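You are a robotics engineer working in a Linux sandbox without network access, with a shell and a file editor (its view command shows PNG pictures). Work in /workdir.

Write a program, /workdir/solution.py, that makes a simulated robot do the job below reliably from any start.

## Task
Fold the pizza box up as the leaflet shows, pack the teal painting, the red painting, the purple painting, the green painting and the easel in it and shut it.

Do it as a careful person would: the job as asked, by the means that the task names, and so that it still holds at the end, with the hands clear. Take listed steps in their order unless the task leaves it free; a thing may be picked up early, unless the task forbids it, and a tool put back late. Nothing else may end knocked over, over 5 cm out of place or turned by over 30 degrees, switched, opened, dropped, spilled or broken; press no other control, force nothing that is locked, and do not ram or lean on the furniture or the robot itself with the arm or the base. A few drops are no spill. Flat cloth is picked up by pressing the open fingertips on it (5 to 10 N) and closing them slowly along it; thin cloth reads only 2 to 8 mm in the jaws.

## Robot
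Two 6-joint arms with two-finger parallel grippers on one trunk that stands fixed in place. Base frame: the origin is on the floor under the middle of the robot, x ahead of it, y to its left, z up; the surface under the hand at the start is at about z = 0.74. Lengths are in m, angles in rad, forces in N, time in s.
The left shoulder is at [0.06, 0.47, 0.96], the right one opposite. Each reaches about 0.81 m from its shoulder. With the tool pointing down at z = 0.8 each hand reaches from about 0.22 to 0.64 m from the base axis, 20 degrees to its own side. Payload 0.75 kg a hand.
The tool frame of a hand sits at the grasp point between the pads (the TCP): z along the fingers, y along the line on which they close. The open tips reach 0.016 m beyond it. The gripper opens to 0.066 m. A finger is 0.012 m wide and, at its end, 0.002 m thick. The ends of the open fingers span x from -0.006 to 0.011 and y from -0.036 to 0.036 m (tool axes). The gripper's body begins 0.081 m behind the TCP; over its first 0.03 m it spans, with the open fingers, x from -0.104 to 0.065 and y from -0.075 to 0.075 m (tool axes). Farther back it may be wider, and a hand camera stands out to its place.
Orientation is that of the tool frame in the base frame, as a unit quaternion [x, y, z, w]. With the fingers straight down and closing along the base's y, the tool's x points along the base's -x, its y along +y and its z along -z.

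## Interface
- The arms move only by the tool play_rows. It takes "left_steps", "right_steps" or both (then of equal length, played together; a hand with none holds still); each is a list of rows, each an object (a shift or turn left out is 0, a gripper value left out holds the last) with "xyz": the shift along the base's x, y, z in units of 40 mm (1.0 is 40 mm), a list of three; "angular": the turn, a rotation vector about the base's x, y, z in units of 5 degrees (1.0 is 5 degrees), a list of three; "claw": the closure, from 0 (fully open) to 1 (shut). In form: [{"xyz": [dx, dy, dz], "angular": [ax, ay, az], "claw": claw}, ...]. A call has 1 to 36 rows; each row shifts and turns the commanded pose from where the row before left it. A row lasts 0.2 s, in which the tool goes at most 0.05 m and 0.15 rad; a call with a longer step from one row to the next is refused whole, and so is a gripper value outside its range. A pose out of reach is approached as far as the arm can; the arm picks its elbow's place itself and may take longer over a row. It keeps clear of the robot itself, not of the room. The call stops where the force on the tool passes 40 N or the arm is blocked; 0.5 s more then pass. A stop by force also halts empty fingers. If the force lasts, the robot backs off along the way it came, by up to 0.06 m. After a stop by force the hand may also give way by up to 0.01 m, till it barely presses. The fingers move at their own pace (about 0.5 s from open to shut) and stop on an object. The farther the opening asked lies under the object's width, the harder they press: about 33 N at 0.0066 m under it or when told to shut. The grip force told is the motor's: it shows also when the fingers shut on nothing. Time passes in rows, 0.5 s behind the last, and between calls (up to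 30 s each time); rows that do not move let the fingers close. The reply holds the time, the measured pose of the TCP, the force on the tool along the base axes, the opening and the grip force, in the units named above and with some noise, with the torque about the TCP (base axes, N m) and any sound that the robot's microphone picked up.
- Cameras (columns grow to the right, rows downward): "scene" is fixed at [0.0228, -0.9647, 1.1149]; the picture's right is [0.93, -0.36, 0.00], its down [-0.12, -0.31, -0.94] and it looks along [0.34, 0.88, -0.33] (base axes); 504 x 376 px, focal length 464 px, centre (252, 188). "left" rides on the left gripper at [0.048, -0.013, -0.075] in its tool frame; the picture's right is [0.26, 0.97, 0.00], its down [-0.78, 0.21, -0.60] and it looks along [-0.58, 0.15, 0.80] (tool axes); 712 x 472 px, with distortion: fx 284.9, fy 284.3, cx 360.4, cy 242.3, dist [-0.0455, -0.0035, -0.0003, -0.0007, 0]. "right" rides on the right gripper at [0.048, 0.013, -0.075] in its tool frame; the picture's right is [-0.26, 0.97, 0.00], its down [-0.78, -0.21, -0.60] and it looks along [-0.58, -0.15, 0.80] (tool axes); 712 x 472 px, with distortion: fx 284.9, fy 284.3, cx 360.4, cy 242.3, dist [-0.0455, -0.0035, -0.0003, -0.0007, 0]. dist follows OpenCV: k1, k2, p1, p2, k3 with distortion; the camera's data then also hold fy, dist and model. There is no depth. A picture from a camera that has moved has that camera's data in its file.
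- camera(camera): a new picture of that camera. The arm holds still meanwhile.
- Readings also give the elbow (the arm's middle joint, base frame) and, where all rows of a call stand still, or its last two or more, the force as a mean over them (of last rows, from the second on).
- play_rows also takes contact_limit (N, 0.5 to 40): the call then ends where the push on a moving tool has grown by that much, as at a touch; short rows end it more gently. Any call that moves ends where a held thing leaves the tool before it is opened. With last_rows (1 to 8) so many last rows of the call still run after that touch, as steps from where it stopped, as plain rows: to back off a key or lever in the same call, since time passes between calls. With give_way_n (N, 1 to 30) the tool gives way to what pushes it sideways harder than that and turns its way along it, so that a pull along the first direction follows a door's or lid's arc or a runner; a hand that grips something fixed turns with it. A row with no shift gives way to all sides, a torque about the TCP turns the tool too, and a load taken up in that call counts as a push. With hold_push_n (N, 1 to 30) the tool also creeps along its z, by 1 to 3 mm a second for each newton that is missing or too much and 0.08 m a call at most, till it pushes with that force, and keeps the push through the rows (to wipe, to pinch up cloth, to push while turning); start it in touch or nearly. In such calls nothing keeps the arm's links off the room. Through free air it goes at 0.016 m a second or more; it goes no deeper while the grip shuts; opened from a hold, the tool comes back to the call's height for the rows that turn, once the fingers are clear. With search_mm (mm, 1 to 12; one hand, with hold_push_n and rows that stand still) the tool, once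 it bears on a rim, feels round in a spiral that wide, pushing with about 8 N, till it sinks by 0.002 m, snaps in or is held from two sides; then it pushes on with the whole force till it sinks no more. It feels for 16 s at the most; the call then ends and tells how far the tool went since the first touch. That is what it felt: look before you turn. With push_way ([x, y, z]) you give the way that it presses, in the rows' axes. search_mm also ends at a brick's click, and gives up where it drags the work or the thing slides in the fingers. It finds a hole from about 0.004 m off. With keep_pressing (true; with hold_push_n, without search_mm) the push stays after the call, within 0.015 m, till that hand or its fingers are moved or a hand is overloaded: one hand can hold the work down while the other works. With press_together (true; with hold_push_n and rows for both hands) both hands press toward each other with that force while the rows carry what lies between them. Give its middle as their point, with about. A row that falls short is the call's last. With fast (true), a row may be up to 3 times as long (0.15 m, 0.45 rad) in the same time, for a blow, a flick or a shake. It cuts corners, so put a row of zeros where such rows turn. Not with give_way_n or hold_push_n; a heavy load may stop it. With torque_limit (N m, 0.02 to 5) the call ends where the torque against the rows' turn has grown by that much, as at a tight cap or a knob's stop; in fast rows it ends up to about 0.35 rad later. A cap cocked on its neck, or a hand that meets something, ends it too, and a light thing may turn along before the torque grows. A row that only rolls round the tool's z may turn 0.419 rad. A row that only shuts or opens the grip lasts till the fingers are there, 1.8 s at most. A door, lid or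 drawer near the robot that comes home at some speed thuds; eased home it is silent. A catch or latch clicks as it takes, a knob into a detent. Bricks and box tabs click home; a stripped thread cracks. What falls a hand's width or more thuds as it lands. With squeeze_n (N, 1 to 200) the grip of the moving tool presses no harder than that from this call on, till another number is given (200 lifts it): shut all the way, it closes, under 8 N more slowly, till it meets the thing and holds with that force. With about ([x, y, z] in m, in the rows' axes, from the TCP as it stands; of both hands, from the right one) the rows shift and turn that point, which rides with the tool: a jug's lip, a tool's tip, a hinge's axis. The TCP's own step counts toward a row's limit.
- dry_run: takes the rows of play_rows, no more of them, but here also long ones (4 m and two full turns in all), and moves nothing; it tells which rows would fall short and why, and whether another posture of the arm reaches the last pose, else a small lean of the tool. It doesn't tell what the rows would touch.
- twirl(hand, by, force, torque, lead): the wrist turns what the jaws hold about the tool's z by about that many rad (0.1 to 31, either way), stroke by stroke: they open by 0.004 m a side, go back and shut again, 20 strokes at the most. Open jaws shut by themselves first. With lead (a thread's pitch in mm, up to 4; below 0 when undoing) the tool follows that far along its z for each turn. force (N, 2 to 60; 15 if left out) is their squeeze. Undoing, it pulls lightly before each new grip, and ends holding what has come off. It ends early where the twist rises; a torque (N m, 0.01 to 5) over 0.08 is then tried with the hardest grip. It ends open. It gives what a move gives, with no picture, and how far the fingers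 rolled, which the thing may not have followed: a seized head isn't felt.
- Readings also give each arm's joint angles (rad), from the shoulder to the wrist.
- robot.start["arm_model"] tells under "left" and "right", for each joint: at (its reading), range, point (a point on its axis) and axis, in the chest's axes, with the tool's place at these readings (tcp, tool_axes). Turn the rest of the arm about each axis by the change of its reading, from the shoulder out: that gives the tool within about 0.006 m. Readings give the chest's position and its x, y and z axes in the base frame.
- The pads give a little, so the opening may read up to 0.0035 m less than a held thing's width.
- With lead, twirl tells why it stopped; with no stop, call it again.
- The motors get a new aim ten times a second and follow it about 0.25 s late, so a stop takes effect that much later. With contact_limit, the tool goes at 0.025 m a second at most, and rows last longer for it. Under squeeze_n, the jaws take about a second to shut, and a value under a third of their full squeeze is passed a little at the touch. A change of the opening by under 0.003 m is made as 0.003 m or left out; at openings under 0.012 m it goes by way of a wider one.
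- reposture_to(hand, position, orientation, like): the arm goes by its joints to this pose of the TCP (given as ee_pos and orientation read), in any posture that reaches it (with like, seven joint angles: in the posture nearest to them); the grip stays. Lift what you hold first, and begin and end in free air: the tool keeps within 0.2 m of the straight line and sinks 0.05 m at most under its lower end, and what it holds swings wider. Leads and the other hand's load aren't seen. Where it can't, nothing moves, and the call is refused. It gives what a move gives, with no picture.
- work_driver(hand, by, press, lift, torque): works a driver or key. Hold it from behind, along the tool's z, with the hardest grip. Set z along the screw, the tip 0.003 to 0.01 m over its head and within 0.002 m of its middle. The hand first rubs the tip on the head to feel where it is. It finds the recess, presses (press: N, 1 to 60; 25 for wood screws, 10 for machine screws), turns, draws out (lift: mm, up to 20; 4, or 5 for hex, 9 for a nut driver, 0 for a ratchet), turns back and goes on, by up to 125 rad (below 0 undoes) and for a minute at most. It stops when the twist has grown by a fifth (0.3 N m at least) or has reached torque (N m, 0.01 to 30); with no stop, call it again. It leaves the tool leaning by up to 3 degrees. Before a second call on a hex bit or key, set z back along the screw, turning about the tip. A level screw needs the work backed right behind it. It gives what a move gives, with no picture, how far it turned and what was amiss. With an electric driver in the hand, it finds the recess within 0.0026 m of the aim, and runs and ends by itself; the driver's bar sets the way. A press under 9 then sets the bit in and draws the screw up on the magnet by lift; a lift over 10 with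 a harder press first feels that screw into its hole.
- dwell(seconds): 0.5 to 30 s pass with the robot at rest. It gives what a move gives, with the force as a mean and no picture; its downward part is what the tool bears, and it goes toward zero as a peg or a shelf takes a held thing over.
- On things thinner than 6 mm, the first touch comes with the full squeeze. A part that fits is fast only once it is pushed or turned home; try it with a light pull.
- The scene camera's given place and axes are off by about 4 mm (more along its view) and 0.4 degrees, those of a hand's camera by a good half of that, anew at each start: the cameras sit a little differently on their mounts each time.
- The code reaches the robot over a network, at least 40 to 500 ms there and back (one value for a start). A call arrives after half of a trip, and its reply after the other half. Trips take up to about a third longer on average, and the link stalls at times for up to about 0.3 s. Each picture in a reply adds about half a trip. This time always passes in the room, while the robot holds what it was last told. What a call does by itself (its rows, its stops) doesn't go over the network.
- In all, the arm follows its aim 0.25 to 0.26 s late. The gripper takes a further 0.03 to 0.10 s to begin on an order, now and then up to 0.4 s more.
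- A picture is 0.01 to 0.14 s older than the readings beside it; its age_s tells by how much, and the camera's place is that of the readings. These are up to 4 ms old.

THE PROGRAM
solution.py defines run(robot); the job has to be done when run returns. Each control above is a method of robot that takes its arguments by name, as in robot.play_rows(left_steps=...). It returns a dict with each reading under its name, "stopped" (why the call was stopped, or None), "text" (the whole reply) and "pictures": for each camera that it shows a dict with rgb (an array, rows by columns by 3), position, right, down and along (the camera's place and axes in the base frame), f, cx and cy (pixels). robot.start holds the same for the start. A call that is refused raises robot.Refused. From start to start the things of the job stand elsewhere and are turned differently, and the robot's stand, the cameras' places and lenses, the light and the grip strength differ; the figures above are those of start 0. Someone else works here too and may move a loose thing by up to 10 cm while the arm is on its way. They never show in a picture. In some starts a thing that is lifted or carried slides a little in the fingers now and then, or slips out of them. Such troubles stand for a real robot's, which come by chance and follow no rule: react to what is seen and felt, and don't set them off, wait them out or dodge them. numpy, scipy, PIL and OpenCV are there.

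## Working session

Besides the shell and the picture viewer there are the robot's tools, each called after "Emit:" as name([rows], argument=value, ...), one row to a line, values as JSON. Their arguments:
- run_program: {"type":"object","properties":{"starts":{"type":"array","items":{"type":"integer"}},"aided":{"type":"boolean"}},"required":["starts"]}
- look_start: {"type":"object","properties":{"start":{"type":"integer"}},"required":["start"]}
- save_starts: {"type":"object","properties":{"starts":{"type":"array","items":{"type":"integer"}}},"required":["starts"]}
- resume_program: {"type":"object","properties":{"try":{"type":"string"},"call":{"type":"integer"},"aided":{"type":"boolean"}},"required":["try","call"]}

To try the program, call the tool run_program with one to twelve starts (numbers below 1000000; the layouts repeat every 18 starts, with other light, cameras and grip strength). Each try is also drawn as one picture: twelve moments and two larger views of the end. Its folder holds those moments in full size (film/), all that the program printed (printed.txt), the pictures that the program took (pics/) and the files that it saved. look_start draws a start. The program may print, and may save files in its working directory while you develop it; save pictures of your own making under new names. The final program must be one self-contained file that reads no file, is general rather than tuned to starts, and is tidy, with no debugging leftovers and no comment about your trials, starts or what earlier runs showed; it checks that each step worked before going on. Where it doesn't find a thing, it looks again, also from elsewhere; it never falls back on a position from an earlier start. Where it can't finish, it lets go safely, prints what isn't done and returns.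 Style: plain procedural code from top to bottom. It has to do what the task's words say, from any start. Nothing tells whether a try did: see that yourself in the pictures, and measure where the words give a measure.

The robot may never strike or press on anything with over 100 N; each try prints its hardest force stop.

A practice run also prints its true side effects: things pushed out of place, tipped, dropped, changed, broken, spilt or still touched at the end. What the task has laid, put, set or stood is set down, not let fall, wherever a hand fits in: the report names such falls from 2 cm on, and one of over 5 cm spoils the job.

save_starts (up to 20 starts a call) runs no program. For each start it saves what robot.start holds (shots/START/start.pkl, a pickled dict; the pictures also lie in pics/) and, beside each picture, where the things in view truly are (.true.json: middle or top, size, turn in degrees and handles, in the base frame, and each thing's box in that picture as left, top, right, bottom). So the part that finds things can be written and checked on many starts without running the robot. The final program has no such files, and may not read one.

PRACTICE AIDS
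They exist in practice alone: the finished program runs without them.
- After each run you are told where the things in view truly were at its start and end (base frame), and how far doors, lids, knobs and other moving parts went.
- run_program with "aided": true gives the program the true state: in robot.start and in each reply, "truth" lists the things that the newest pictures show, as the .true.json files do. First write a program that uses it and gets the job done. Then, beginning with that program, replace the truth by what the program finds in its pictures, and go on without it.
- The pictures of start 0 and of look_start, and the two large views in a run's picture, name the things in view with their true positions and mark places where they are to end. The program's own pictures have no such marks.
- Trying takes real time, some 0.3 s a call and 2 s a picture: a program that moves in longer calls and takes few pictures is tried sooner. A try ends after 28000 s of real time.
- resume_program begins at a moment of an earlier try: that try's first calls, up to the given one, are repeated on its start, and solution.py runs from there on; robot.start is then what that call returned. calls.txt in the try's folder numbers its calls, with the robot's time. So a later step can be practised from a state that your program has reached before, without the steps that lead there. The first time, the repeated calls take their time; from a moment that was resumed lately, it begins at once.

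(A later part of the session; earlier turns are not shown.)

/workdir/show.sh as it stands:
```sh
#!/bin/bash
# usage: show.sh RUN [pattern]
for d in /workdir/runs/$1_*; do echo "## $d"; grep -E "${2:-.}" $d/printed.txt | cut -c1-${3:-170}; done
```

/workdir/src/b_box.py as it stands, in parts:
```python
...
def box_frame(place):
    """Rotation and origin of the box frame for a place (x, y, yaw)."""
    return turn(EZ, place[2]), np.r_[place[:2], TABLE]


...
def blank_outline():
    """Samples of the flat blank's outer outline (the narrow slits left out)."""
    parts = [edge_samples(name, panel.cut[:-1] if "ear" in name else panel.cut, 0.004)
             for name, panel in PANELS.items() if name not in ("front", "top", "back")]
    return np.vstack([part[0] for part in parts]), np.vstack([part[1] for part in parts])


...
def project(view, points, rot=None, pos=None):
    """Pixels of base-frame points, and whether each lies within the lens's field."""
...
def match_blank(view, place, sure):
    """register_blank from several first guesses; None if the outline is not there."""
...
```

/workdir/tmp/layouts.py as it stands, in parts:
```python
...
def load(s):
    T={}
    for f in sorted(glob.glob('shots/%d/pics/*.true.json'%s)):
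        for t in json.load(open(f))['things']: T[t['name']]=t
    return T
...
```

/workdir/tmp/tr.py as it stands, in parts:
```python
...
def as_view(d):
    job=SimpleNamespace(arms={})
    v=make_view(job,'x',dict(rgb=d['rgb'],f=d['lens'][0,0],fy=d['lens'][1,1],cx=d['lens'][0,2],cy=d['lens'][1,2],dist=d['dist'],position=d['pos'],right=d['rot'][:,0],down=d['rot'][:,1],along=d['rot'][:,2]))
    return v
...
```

```bash
cd /workdir; ./show.sh 081 . 200 | head -150
```

```text
## /workdir/runs/081_start0
board 0.7637034569197844 [ 398.  280. -111.]
CHECKPOINT cal call 41 t 110 319 -186 y-22 t0 | 
gauge [18.4  2.3  2.6] matches ['r', 'r', 'r', 'r', 'r', 'r', 'r', 'r', 'l', 'l', 'l', 'l', 'l', 'l', 'l'] cpu 13 {'name': 'mini painting board', 'centre': [0.396, 0.275, 0.744], 'size': [0.22, 0.3, 0
43 locate 337 -187 y-20 err [ 0.1 -3.4 -0.8] n112 s0.95 d1.3 fs -1/0
-- far side (-1, 0) 0.47
51 slip 0 [128 -14 -12.2][83 -13 -11.3] op46 gf1 F[7 6 5] 313 -186 y-22 t0 | 
55 locate 334 -189 y-20 err [ 0.1 -3.6 -1. ] n110 s0.99 d1.3 fs -2/-0
-- far side (-1, 0) 0.47
66 slip 0 [130 -16 -12.1][84 -15 -11.2] op46 gf1 F[7 7 3] 307 -187 y-22 t0 | 
70 locate 330 -191 y-21 err [ 0.  -2.8 -0.8] n110 s0.98 d1.3 fs -1/-0
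-- far side (-1, 0) 0.46
81 slip 0 [131 -13 -12.1][84 -12 -11.0] op47 gf1 F[8 8 4] 304 -190 y-23 t0 | 
85 locate 327 -194 y-21 err [ 0.3 -2.7 -0.8] n112 s0.96 d1.4 fs -1/-0
-- far side (-1, 0) 0.46
93 slip 0 [129 -15 -11.9][84 -14 -11.1] op45 gf0 F[8 7 5] 302 -193 y-23 t0 | 
97 locate 321 -196 y-22 err [ 0.2 -2.1 -0.8] n109 s0.99 d1.4 fs -1/-0
-- far side (-1, 0) 0.45
107 slip 0 [130 -15 -11.9][84 -14 -10.8] op45 gf1 F[7 7 3] 295 -194 y-23 t0 | 
111 locate 315 -198 y-22 err [ 0.5 -2.1 -0.7] n109 s0.98 d1.3 fs -1/-0
-- far side (-1, 0) 0.45
119 slip 0 [128 -15 -11.8][81 -14 -10.9] op47 gf1 F[7 7 2] 290 -197 y-24 t0 | 
123 locate 311 -202 y-23 err [ 0.7 -1.3 -0.9] n110 s0.98 d1.3 fs -1/-0
-- far side (-1, 0) 0.44
134 slip 0 [129 -14 -11.6][82 -13 -10.6] op48 gf2 F[6 6 2] 284 -201 y-25 t0 | 
138 locate 305 -204 y-23 err [ 0.4 -1.2 -0.8] n109 s0.99 d1.3 fs -1/-0
-- far side (-1, 0) 0.44
148 slip 0 [130 -13 -11.6][83 -12 -10.7] op48 gf1 F[5 7 2] 280 -204 y-25 t0 | 
152 locate 301 -207 y-24 err [ 0.9 -0.2 -0.8] n110 s0.97 d1.3 fs -1/-0
-- far side (-1, 0) 0.43
162 slip 0 [131 -13 -11.2][84 -12 -10.5] op47 gf1 F[6 7 2] 276 -206 y-25 t0 | 
166 locate 298 -209 y-24 err [ 0.7  0.1 -0.9] n108 s0.96 d1.3 fs -1/-0
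-- far side (-1, 0) 0.43
174 slip 0 [130 -13 -11.2][84 -12 -10.4] op46 gf0 F[3 3 1] 271 -208 y-26 t0 | 
178 locate 294 -212 y-25 err [ 0.8  0.2 -0.7] n109 s0.97 d1.3 fs -1/-0
-- far side (-1, 0) 0.42
189 slip 0 [130 -11 -11.1][83 -10 -10.1] op47 gf1 F[7 7 2] 269 -212 y-26 t0 | 
193 locate 292 -215 y-25 err [ 0.7  0.4 -0.7] n109 s0.97 d1.4 fs -1/-0
-- far side (-1, 0) 0.41
202 slip 0 [127 -12 -10.9][82 -11 -10.1] op45 gf1 F[6 6 2] 266 -214 y-27 t0 | 
206 locate 290 -219 y-26 err [ 0.7  0.1 -0.7] n107 s0.96 d1.3 fs -1/-0
-- far side (-1, 0) 0.41
215 slip 0 [130 -16 -10.5][84 -15 -9.7] op46 gf0 F[4 6 2] 264 -219 y-28 t0 | 
219 locate 288 -223 y-27 err [ 1.   0.9 -0.7] n109 s0.96 d1.4 fs -1/-0
-- far side (-1, 0) 0.4
227 slip 0 [128 -12 -10.4][82 -11 -9.7] op46 gf0 F[5 5 2] 262 -223 y-28 t0 | 
231 locate 286 -227 y-27 err [ 0.5  0.4 -0.7] n109 s0.96 d1.3 fs -1/-0
-- far side (-1, 0) 0.39
240 slip 0 [130 -12 -10.4][82 -11 -9.4] op48 gf1 F[6 7 -1] 259 -226 y-29 t0 | 
244 locate 284 -230 y-28 err [ 0.9  1.2 -0.7] n109 s0.94 d1.3 fs -1/-0
-- far side (-1, 0) 0.39
255 slip 0 [131 -11 -10.3][85 -10 -9.7] op46 gf0 F[5 6 0] 258 -230 y-30 t0 | 
FAILED the far side did not stay up
## /workdir/runs/081_start11
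board 0.743696140261742 [ 440.   94. -150.]
CHECKPOINT cal call 38 t 79 449 -374 y1 t0 | 
gauge [-8.7 -1.2 -0.8] matches ['r', 'r', 'r', 'r', 'r', 'r', 'r', 'r', 'r', 'r', 'l', 'l', 'l', 'l', 'l'] cpu 9 {'name': 'mini painting board', 'centre': [0.442, 0.097, 0.744], 'size': [0.22, 0.3, 0.
40 locate 440 -376 y0 err [-0.1 -0.2  0.2] n154 s1.00 d0.9 ns 0/0
-- near side (1, 0) 0.21
58 locate 446 -376 y-0 err [ 0.1 -0.1 -0. ] n142 s0.99 d0.9 ns 11/12
-- near side (1, 0) 0.22
74 locate 458 -375 y0 err [ 0.4 -0.5  0.1] n116 s0.99 d0.9 ns 25/25
-- near side (1, 0) 0.25
80 lift 46 [-78 -1 3.1][-114 -1 32.1] op46 gf0 F[-16 -4 32] 464 -373 y1 t0 | s0,83
84 locate 456 -375 y0 err [ 0.3 -0.4  0.1] n123 s0.99 d0.9 ns 41/40
-- near side (1, 0) 0.25
90 lift 33 [-70 -1 2.9][-94 -1 21.7] op30 gf0 F[-14 -4 28] 462 -373 y1 t0 | s0,113 fe1,0
94 locate 454 -375 y1 err [-0.1 -0.2 -0. ] n118 s0.98 d0.9 ns 58/57
-- near side (1, 0) 0.29
  STOP 99 stopped in row 25 (right hand): the held thing left the tool; the commanded pose is now th
100 hook 144 op 22.8 [-60 -1 4.7][-77 -1 19.7] op22 gf4 F[2 1 5] 460 -373 y2 t0 | s0,139 fe1,-8 be0,-8
104 locate 451 -375 y1 err [-0.6 -0.3 -0.1] n155 s0.88 d1.0 ns 81/81
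106 locate 452 -375 y1 err [ 0.7 -0.6  0.2] n136 s0.96 d0.8 
112 locate 401 -300 y-4 err [0.6 0.8 0.2] n89 s0.98 d1.0 ns 81/80 fs -0/0
-- far side (-1, 0) 0.16
132 locate 392 -301 y-3 err [1.2 0.8 0.3] n100 s0.99 d1.3 ns 81/80 fs 11/13
-- far side (-1, 0) 0.15
151 locate 381 -304 y-3 err [0.5 1.  0.2] n58 s1.00 d1.4 ns 81/80 fs 25/26
-- far side (-1, 0) 0.15
157 lift 46 [129 1 31.9][95 2 3.7] op45 gf0 F[4 -0 14] 372 -305 y-3 t0 | s56,80 fe0,-2 be0,-2
161 locate 362 -305 y-3 err [0.5 0.7 0.1] n53 s1.00 d1.7 ns 81/80 fs 35/35
-- far side (-1, 0) 0.14
168 lift 39 [106 2 27.7][76 2 3.7] op38 gf0 F[6 1 13] 368 -306 y-2 t0 | s96,80 fe0,-2 be0,-2
172 locate 362 -305 y-3 err [0.4 0.6 0.1] n61 s0.98 d1.8 ns 81/80 fs 47/47
-- far side (-1, 0) 0.14
180 hook 144 op 18.3 [85 2 14.9][72 2 3.4] op18 gf0 F[7 2 17] 365 -306 y-3 t0 | s130,80 fe-0,-2 be-0,-2
184 locate 368 -305 y-5 err [12.1  0.8 -1.9] n30 s0.34 d4.7 fs 30/74 ns 81/80
186 overview 356 -307 y-3 err [ 0.5 -0.3 -0.1] n261 s0.98 d0.5 fs 75/74 ns 80/80
188 locate 355 -306 y-3 err [-0.2  0.1  0.1] n42 s0.89 d3.0 fs 74/74 ns 80/80
-- far side (-1, 0) 0.14
  STOP 192 stopped in row 25 (right hand): the held thing left the tool; the commanded pose is now th
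193 hook 150 op 26.4 [70 -0 23.6][51 -0 6.8] op25 gf2 F[1 -2 5] 363 -306 y-3 t0 | s141,80 fe-12,-2 be-12,-2
198 locate 353 -306 y-4 err [-1.5  0.9 -0.4] n31 s0.89 d2.8 fs 81/83 ns 80/80
200 overview 355 -307 y-3 err [ 0.5 -0.3 -0.1] n255 s0.97 d0.5 fs 83/83 ns 80/80
202 locate 353 -306 y-4 err [-1.8  0.8 -0.5] n31 s0.89 d2.7 fs 81/83 ns 80/80
204 overview 355 -307 y-3 err [ 0.4 -0.3 -0.1] n256 s0.96 d0.5 fs 83/83 ns 80/80
206 locate 353 -306 y-4 err [-1.9  0.6 -0.5] n33 s0.89 d3.2 fs 81/83 ns 80/80
208 overview 355 -307 y-3 err [ 0.4 -0.1 -0.1] n255 s0.96 d0.5 fs 83/83 ns 80/80
210 locate 354 -306 y-3 err [-0.6  0.4 -0.1] n34 s0.89 d3.3 fs 81/83 ns 80/80
212 overview 355 -307 y-3 err [ 0.5 -0.1 -0.2] n255 s0.97 d0.5 fs 83/83 ns 80/80
FAILED the box could not be measured
## /workdir/runs/081_start6
board 0.636213552044364 [ 410.   64. -165.]
CHECKPOINT cal call 42 t 106 419 -271 y-18 t0 | 
gauge [5.5 2.2 0.4] matches ['r', 'r', 'r', 'r', 'r', 'r', 'r', 'r', 'r', 'r', 'l', 'l', 'l', 'l', 'l', 'l', 'l'] cpu 12 {'name': 'mini painting board', 'centre': [0.4, 0.065, 0.744], 'size': [0.22, 0
44 locate 424 -269 y-18 err [-0.9 -0.6 -0.2] n95 s0.98 d1.0 fs 1/0
-- far side (-1, 0) 0.35
63 locate 418 -269 y-18 err [-0.4 -0.5 -0.1] n115 s1.00 d1.4 fs 15/16
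-- far side (-1, 0) 0.35
82 locate 410 -270 y-18 err [-1.2 -0.6 -0.1] n81 s0.99 d1.5 fs 31/30
-- far side (-1, 0) 0.34
90 lift 43 [110 -2 29.7][78 -1 3.5] op42 gf2 F[6 4 13] 405 -272 y-18 t0 | s90,0
94 locate 408 -270 y-18 err [-0.7 -0.2 -0.1] n85 s0.98 d1.3 fs 46/45
-- far side (-1, 0) 0.33
99 hook 144 op 17.9 [83 -1 14.7][70 -1 3.1] op18 gf2 F[3 -3 20] 402 -272 y-18 t0 | s135,0 fe-2,0 be-2,0
103 locate 414 -273 y-18 err [ 6.9 -3.1 -0.5] n46 s0.69 d1.6 fs 90/78
105 overview 407 -270 y-18 err [ 0.1  0.  -0.1] n307 s0.97 d0.4 fs 79/78
107 locate 420 -275 y-18 err [12.7 -5.2 -0.3] n19 s0.63 d4.9 fs 95/78
109 overview 407 -270 y-18 err [ 0.2 -0.4 -0.2] n310 s0.96 d0.4 fs 79/78
111 locate 420 -275 y-18 err [12.7 -4.9 -0.4] n33 s0.69 d5.8 fs 94/78
113 overview 407 -270 y-18 err [ 0.2 -0.5 -0.2] n310 s0.96 d0.4 fs 79/78
115 locate 416 -273 y-18 err [ 9.2 -3.4 -0.5] n23 s0.57 d4.9 fs 95/78
117 overview 408 -270 y-18 err [ 0.4 -0.3 -0.1] n306 s0.97 d0.4 fs 79/78
FAILED the box could not be measured
```

```bash
cd /workdir; cat tmp/off.py tmp/tr.py; ls runs/081_start0 runs/081_start0/pics | head -60; python3 - <<'E'
import pickle, numpy as np
np.set_printoptions(suppress=True, precision=1, linewidth=200)
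import sys; sys.path.insert(0,'.')
for s in (0,6,11):
    c=pickle.load(open(f'runs/081_start{s}/cks.pkl','rb'))
    for k in sorted(c):
        if k>42: break
        d=pickle.loads(c[k])[0]
        if d['place'] is not None and k%2==0 or k in (41,): print(s,k,d['place']*[1e3,1e3,57.3],d['arms']['right'].flaw*1e3)
E
```

```text
import sys,pickle
sys.path.insert(0,'/workdir')
from solution import *
def ck(run,call):
    d=pickle.loads(pickle.load(open('/workdir/runs/%s/cks.pkl'%run,'rb'))[call])
    return SimpleNamespace(**d[0])
import sys,glob,time
sys.path.insert(0,'/workdir')
from solution import *
def as_view(d):
    job=SimpleNamespace(arms={})
    v=make_view(job,'x',dict(rgb=d['rgb'],f=d['lens'][0,0],fy=d['lens'][1,1],cx=d['lens'][0,2],cy=d['lens'][1,2],dist=d['dist'],position=d['pos'],right=d['rot'][:,0],down=d['rot'][:,1],along=d['rot'][:,2]))
    return v
def draw(v,place,folds):
    im=v.rgb[...,::-1].copy(); ch,px,n=silhouette(v,stacked_frames(place,folds)); off,found=find_edges(v,px,n,3)
    for p,o,f in zip(px,off,found): cv2.circle(im,tuple(np.round(p).astype(int)),1,(0,255,0) if f and abs(o)<1.3 else (0,0,255),-1)
    return im
if __name__=='__main__':
  rng=np.random.default_rng(0); ims=[]
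  for run in sys.argv[1:]:
    for d in pickle.load(open(glob.glob('/workdir/runs/%s*/views.pkl'%run)[0],'rb')):
        if 'true' not in d: continue
        v=as_view(d); tp,tf=d['true']; pf=d['folds']
        name=max(CREASES,key=lambda n:abs(tf[n]-pf[n]))
        if abs(tf[name]-pf[name])<1: name='far side'
        t0=time.time(); p0=tp+rng.normal(size=3)*[0.008,0.008,0.04]
        fits=[fit_box([v],p0,{**tf,name:a},{name:25},(32,16,8,4,3)) for a in (5,30,55,80)]
        f=max(fits,key=lambda f:f.score)
        print(run,d['call'],name,'%.0f -> %.0f'%(tf[name],f.folds[name]),'err',(f.place-tp)*[1e3,1e3,57.3],'doubt',f.doubt*[1e3,1e3,57.3,1],f.count,'%.2f'%f.share,[(round(g.folds[name]),round(g.score)) for g in fits],'%.1fs'%(time.time()-t0))
        ims.append(draw(v,f.place,f.folds))
  ims=ims[::max(len(ims)//6,1)][:6]
  cv2.imwrite('a.png',np.vstack([np.hstack(ims[i:i+2]) for i in range(0,len(ims)-1,2)]))
runs/081_start0:
calls.txt
cks.pkl
film
film.png
log.pkl
pics
printed.txt
solution.py
views.pkl

runs/081_start0/pics:
000_left.json
000_left.png
000_right.json
000_right.png
000_scene.json
000_scene.png
004_right.json
004_right.png
006_right.json
006_right.png
009_right.json
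009_right.png
012_right.json
012_right.png
015_right.json
015_right.png
017_right.json
017_right.png
020_right.json
020_right.png
022_right.json
022_right.png
026_right.json
026_right.png
030_left.json
030_left.png
033_left.json
033_left.png
035_left.json
035_left.png
038_left.json
038_left.png
040_left.json
040_left.png
043_left.json
043_left.png
046_left.json
046_left.png
049_left.json
049_left.png
051_left.json
051_left.png
054_scene.json
054_scene.png
056_right.json
056_right.png
071_right.json
071_right.png
0 4 [ 319.1 -178.8  -20.8] [ -0.2  -7.3  -6.3  72.2 -24.  -23.9  -0.8  -1.4   0.   -0.   -0.2  -0.8   0.1  -0.1]
0 6 [ 321.1 -178.7  -21.4] [  0.1 -10.6  -3.   72.6 -29.6 -15.1  -0.8  -1.4   0.1  -0.7   0.2  -0.2  -0.5   0. ]
0 8 [ 318.5 -178.2  -20.4] [ -0.2  -4.7  -5.   74.7 -27.7 -32.4  -0.7  -1.5   0.6  -0.7  -0.8   0.4  -1.2  -0. ]
0 10 [ 319.9 -177.1  -20.7] [  0.1  -0.6  -6.6  77.2 -31.7 -28.7  -0.6  -1.6   0.9  -1.6  -1.6   0.6  -1.8   0.2]
0 12 [ 320.4 -178.3  -20.6] [ -0.   -1.3  -5.1  74.  -33.3 -29.6  -0.7  -1.4   1.2  -1.3  -1.9   0.3  -1.8   0.1]
0 14 [ 321.7 -177.9  -20.5] [ -0.    1.2 -11.4  74.9 -29.  -30.9  -0.6  -1.5   0.6  -2.6  -1.7  -0.3   0.6   0.3]
0 16 [ 331.  -181.7  -18.2] [ -0.4  73.9 -77.2  69.9   2.5 -50.1  -0.1  -0.1   3.2 -11.8 -17.8 -17.9 -15.6   2.1]
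0 20 [ 331.  -181.7  -18.2] [ -0.4  73.9 -77.2  69.9   2.5 -50.1  -0.1  -0.1   3.2 -11.8 -17.8 -17.9 -15.6   2.1]
0 22 [ 330.4 -179.   -17.6] [ -0.1  76.7 -88.6  68.9  11.7 -59.3  -0.3  -2.9   4.6  -9.4 -16.2 -16.7 -13.7   1.5]
0 24 [ 332.8 -181.6  -18.1] [ -8.8  76.1 -87.5  68.8  11.3 -59.1  -0.3  -2.8   4.6  -9.4 -16.3 -16.9 -13.7   1.5]
0 26 [ 333.7 -182.4  -18.3] [-11.9  76.1 -87.7  68.9  11.3 -58.9  -0.3  -2.8   4.6  -9.5 -16.2 -16.9 -13.6   1.5]
0 28 [ 334.7 -183.3  -18.5] [-15.5  76.1 -87.8  69.1  11.4 -58.5  -0.3  -2.8   4.6  -9.5 -16.2 -16.9 -13.6   1.5]
0 30 [ 335.8 -184.2  -18.8] [-19.2  76.3 -88.1  69.2  11.5 -58.4  -0.4  -2.8   4.6  -9.5 -16.2 -16.9 -13.5   1.5]
0 32 [ 336.1 -184.2  -18.8] [-19.9  76.5 -88.7  69.4  11.8 -58.1  -0.5  -2.8   4.5  -9.5 -16.2 -16.8 -13.4   1.5]
0 34 [ 336.6 -184.3  -19. ] [-21.4  77.1 -89.8  69.7  12.2 -57.6  -0.6  -2.8   4.5  -9.4 -16.1 -16.7 -13.3   1.5]
0 36 [ 337.1 -183.9  -19.1] [-22.1  78.2 -92.2  70.4  13.1 -56.6  -0.9  -2.8   4.4  -9.4 -16.  -16.6 -13.1   1.5]
0 38 [ 337.1 -183.9  -19.1] [-22.1  78.2 -92.2  70.4  13.1 -56.6  -0.9  -2.8   4.4  -9.4 -16.  -16.6 -13.1   1.5]
0 40 [ 337.1 -183.9  -19.1] [-22.1  78.2 -92.2  70.4  13.1 -56.6  -0.9  -2.8   4.4  -9.4 -16.  -16.6 -13.1   1.5]
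0 41 [ 337.1 -183.9  -19.1] [-22.1  78.2 -92.2  70.4  13.1 -56.6  -0.9  -2.8   4.4  -9.4 -16.  -16.6 -13.1   1.5]
0 42 [ 337.1 -183.9  -19.1] [-22.1  78.2 -92.2  70.4  13.1 -56.6  -0.9  -2.8   4.4  -9.4 -16.  -16.6 -13.1   1.5]
6 4 [ 425.2 -272.7  -20.7] [ -0.1  -1.4  -2.   11.3 -30.2  -6.3  -0.8  -1.4  -0.   -0.    0.1  -0.3  -0.2  -0. ]
6 6 [ 424.8 -271.1  -18.2] [ -0.4  -0.5  -2.6   1.8 -28.9 -49.7  -0.8  -1.4   1.5   0.6   0.2  -1.2   2.   -0.3]
6 8 [ 423.7 -271.   -18.3] [  0.    3.3  -3.7   2.  -28.6 -47.4  -0.7  -1.4   2.2   0.7  -0.6  -2.3   2.   -0.3]
6 10 [ 425.3 -270.7  -18. ] [ -0.    7.6  -7.3   1.8 -29.  -52.1  -0.6  -1.5   2.2  -0.1  -1.1  -2.1   0.7  -0.2]
6 12 [ 425.8 -271.   -18.1] [  0.    6.   -6.4   0.2 -30.4 -50.1  -0.7  -1.1   2.   -0.3  -0.7  -3.4   1.4  -0.2]
6 14 [ 425.8 -271.1  -18.1] [  0.    4.8  -5.2   0.1 -30.6 -49.7  -0.6  -1.    2.   -0.5  -0.6  -3.4   1.2  -0.1]
6 16 [ 425.8 -271.   -18.1] [  0.    4.8  -5.2   0.1 -30.6 -49.8  -0.6  -1.    2.   -0.5  -0.6  -3.6   1.2  -0.1]
6 18 [ 425.4 -271.1  -18.1] [  0.    4.2  -4.1   0.4 -30.8 -49.6  -0.5  -0.8   2.1  -0.6  -0.7  -3.6   0.9  -0.1]
6 20 [ 425.7 -271.   -18.1] [ -0.    4.2  -4.1   0.2 -31.3 -49.8  -0.5  -0.9   2.2  -0.4  -0.6  -3.1   0.8  -0.1]
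6 22 [ 425.8 -271.   -18.1] [  0.    5.4  -5.1   0.2 -30.9 -49.6  -0.6  -0.7   2.1  -0.4  -0.8  -3.3   0.7  -0.1]
6 24 [ 425.8 -271.   -18.1] [  0.    5.4  -5.1   0.2 -30.9 -49.6  -0.6  -0.7   2.1  -0.4  -0.8  -3.3   0.7  -0.1]
6 26 [ 424.7 -269.3  -17.8] [  4.8   5.   -4.4   0.2 -31.2 -49.7  -0.5  -0.7   2.1  -0.4  -0.9  -3.2   0.8  -0.1]
6 28 [ 424.  -268.   -17.6] [  8.3   5.   -4.4   0.2 -31.2 -49.8  -0.5  -0.7   2.1  -0.4  -0.9  -3.2   0.8  -0.1]
6 30 [ 424.  -268.1  -17.6] [  8.1   5.1  -4.4   0.2 -31.3 -50.   -0.5  -0.7   2.1  -0.3  -0.9  -3.1   0.9  -0.2]
6 32 [ 424.  -268.2  -17.6] [  8.    5.1  -4.4   0.1 -31.3 -50.1  -0.5  -0.7   2.1  -0.3  -0.9  -3.1   0.9  -0.2]
6 34 [ 424.3 -268.8  -17.7] [  6.4   5.2  -4.4   0.1 -31.3 -50.4  -0.5  -0.7   2.   -0.3  -0.9  -3.    0.9  -0.2]
6 36 [ 424.4 -269.   -17.7] [  5.8   5.2  -4.4   0.1 -31.3 -50.4  -0.5  -0.7   2.   -0.3  -0.9  -3.    0.9  -0.2]
6 38 [ 424.5 -269.1  -17.7] [  5.6   5.2  -4.4   0.1 -31.3 -50.5  -0.5  -0.7   2.   -0.2  -0.9  -2.9   0.9  -0.2]
6 40 [ 424.5 -269.1  -17.7] [  5.6   5.2  -4.4   0.1 -31.3 -50.5  -0.5  -0.7   2.   -0.2  -0.9  -2.9   0.9  -0.2]
6 41 [ 424.5 -269.1  -17.7] [  5.6   5.2  -4.4   0.1 -31.3 -50.5  -0.5  -0.7   2.   -0.2  -0.9  -2.9   0.9  -0.2]
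6 42 [ 424.5 -269.1  -17.7] [  5.6   5.2  -4.4   0.1 -31.3 -50.5  -0.5  -0.7   2.   -0.2  -0.9  -2.9   0.9  -0.2]
11 4 [ 444.3 -378.9    0.2] [  0.   -1.6   0.1 -13.5  41.9  10.9  -0.8  -1.4   0.1  -0.   -0.3   0.3   0.2   0.1]
11 6 [ 442.9 -376.8    1.2] [ -0.2  -4.3   1.1 -11.3  51.7  -5.9  -0.8  -1.4  -0.6   0.4  -0.7  -0.4  -2.1  -0.1]
11 8 [ 442.  -376.2    0.6] [  0.1  -1.3   2.4 -11.   47.9   3.6  -0.7  -1.5   0.2   1.5  -1.8  -2.   -2.2  -0.3]
11 10 [ 443.4 -375.7    0.8] [ -0.    2.3  -1.1 -10.5  48.3  -0.2  -0.7  -1.3  -0.4   1.2  -2.1  -1.   -2.2  -0.3]
11 12 [ 442.1 -375.1    0.7] [ 0.   1.4 -0.4 -9.3 49.9  0.1 -0.8 -1.6 -0.2  1.3 -1.7 -1.6 -2.1 -0.3]
11 14 [ 442.3 -374.4    0.7] [ 0.   2.7 -2.  -8.7 50.   0.8 -0.8 -1.5 -0.4  1.6 -1.7 -1.5 -2.4 -0.3]
11 16 [ 440.9 -374.1    0.5] [ 0.   4.  -3.3 -8.2 52.2  2.7 -0.4 -1.2  0.2  2.1 -1.8 -2.  -2.2 -0.3]
11 18 [ 440.4 -373.9    0.6] [-0.   1.8 -0.  -7.8 50.7  2.4 -0.2 -1.1  0.5  2.2 -2.  -1.9 -2.9 -0.3]
11 20 [ 440.  -373.8    0.6] [-0.   0.4  2.2 -7.4 49.5  1.7  0.1 -1.1  0.8  2.3 -2.1 -1.9 -3.7 -0.4]
11 22 [ 440.  -373.7    0.6] [ 0.   0.7  2.6 -7.2 49.   2.3 -0.  -1.   0.6  2.3 -2.4 -1.6 -3.4 -0.4]
11 24 [ 440.  -373.7    0.6] [ 0.   0.7  2.6 -7.2 49.   2.3 -0.  -1.   0.6  2.3 -2.4 -1.6 -3.4 -0.4]
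11 26 [ 440.6 -375.5    0.3] [-4.5  1.   2.1 -7.2 49.2  2.5 -0.1 -1.   0.7  2.3 -2.4 -1.8 -3.5 -0.3]
11 28 [ 440.6 -375.7    0.3] [-5.2  1.   2.1 -7.2 49.3  2.4 -0.1 -1.   0.7  2.3 -2.3 -1.8 -3.5 -0.3]
11 30 [ 440.7 -375.8    0.3] [-5.4  1.1  2.  -7.3 49.3  2.3 -0.  -1.   0.7  2.3 -2.3 -1.8 -3.5 -0.4]
11 32 [ 440.7 -375.9    0.3] [-5.7  1.1  2.  -7.3 49.3  2.3 -0.  -1.   0.7  2.3 -2.3 -1.8 -3.5 -0.4]
11 34 [ 440.6 -375.8    0.3] [-5.3  1.1  2.  -7.3 49.3  2.2 -0.  -1.   0.7  2.3 -2.3 -1.7 -3.5 -0.4]
11 36 [ 440.6 -375.8    0.3] [-5.3  1.1  2.  -7.3 49.3  2.2 -0.  -1.   0.7  2.3 -2.3 -1.7 -3.5 -0.4]
11 38 [ 440.6 -375.8    0.3] [-5.3  1.1  2.  -7.3 49.3  2.2 -0.  -1.   0.7  2.3 -2.3 -1.7 -3.5 -0.4]
11 40 [ 440.6 -375.8    0.3] [-5.3  1.1  2.  -7.3 49.3  2.2 -0.  -1.   0.7  2.3 -2.3 -1.7 -3.5 -0.4]
11 41 [ 440.3 -375.9    0.3] [-5.3  1.1  2.  -7.3 49.3  2.2 -0.  -1.   0.7  2.3 -2.3 -1.7 -3.5 -0.4]
11 42 [ 440.3 -375.9    0.3] [-5.3  1.1  2.  -7.3 49.3  2.2 -0.  -1.   0.7  2.3 -2.3 -1.7 -3.5 -0.4]
```

```bash
cd /workdir; sed -n 1,24p runs/081_start0/calls.txt | cut -c1-200; cat > tmp/t6.py <<'E'
import sys; sys.path.insert(0,'/workdir/tmp')
from tr import *
from off import ck
vs=pickle.load(open('/workdir/runs/081_start0/views.pkl','rb'))
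ims=[]
for d in vs:
    if d['call'] in (14,16,17,18,19,20,21,22):
        v=as_view(d); m=match_blank(v,d['place'],True)
        im=v.rgb[...,::-1].copy()
        flat,_=blank_outline(); R,t=box_frame(d['place'])
        px,seen=project(v,np.c_[flat,0*flat[:,0]]@R.T+t)
        for p in px[seen]: cv2.circle(im,tuple(np.round(p).astype(int)),1,(255,0,0),-1)
        if m:
            for p in m.target: cv2.circle(im,tuple(np.round(p).astype(int)),1,(0,255,0),-1)
        print(d['call'],m and (m.count,m.share), d['truth']['pizza box']['centre'], d['truth']['pizza box']['yaw'])
        ims.append(im)
cv2.imwrite('/workdir/tmp/a.png',np.vstack([np.hstack(ims[i:i+2]) for i in range(0,len(ims)-1,2)]))
E
python3 tmp/t6.py
```

```text
1 2.2 s play_rows
2 5.7 s play_rows
3 6.0 s camera
4 10.4 s play_rows
5 10.8 s camera
6 14.4 s play_rows
7 14.7 s camera
8 18.2 s play_rows
9 18.6 s camera
10 23.8 s play_rows
11 24.1 s camera
12 27.6 s play_rows
13 27.9 s camera
14 32.9 s play_rows
15 33.2 s camera
16 37.1 s play_rows
17 37.5 s camera
18 46.7 s play_rows
19 47.9 s play_rows
20 48.3 s camera
21 57.3 s play_rows
22 61.6 s play_rows
23 61.9 s camera
24 66.6 s play_rows
17 None [0.319, -0.186, 0.741] 158.0
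20 (np.int64(88), np.float64(0.704)) [0.319, -0.186, 0.741] 158.0
```

View /workdir/tmp/a.png

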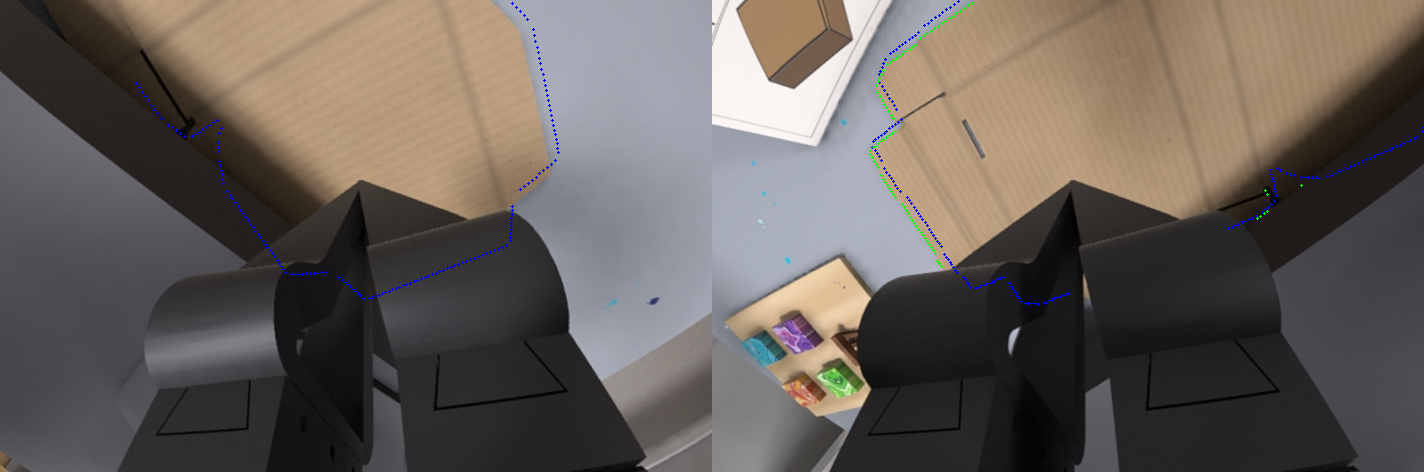

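```bash
cd /workdir; sed -i 's/(14,16,17,18,19,20,21,22)/(9,11,13,15)/' tmp/t6.py; python3 tmp/t6.py
```

```text
9 (np.int64(86), np.float64(0.8349514563106796)) [0.319, -0.186, 0.741] 158.0
11 (np.int64(131), np.float64(0.7528735632183908)) [0.319, -0.186, 0.741] 158.0
13 (np.int64(103), np.float64(0.7463768115942029)) [0.319, -0.186, 0.741] 158.0
15 (np.int64(80), np.float64(0.625)) [0.319, -0.186, 0.741] 158.0
```

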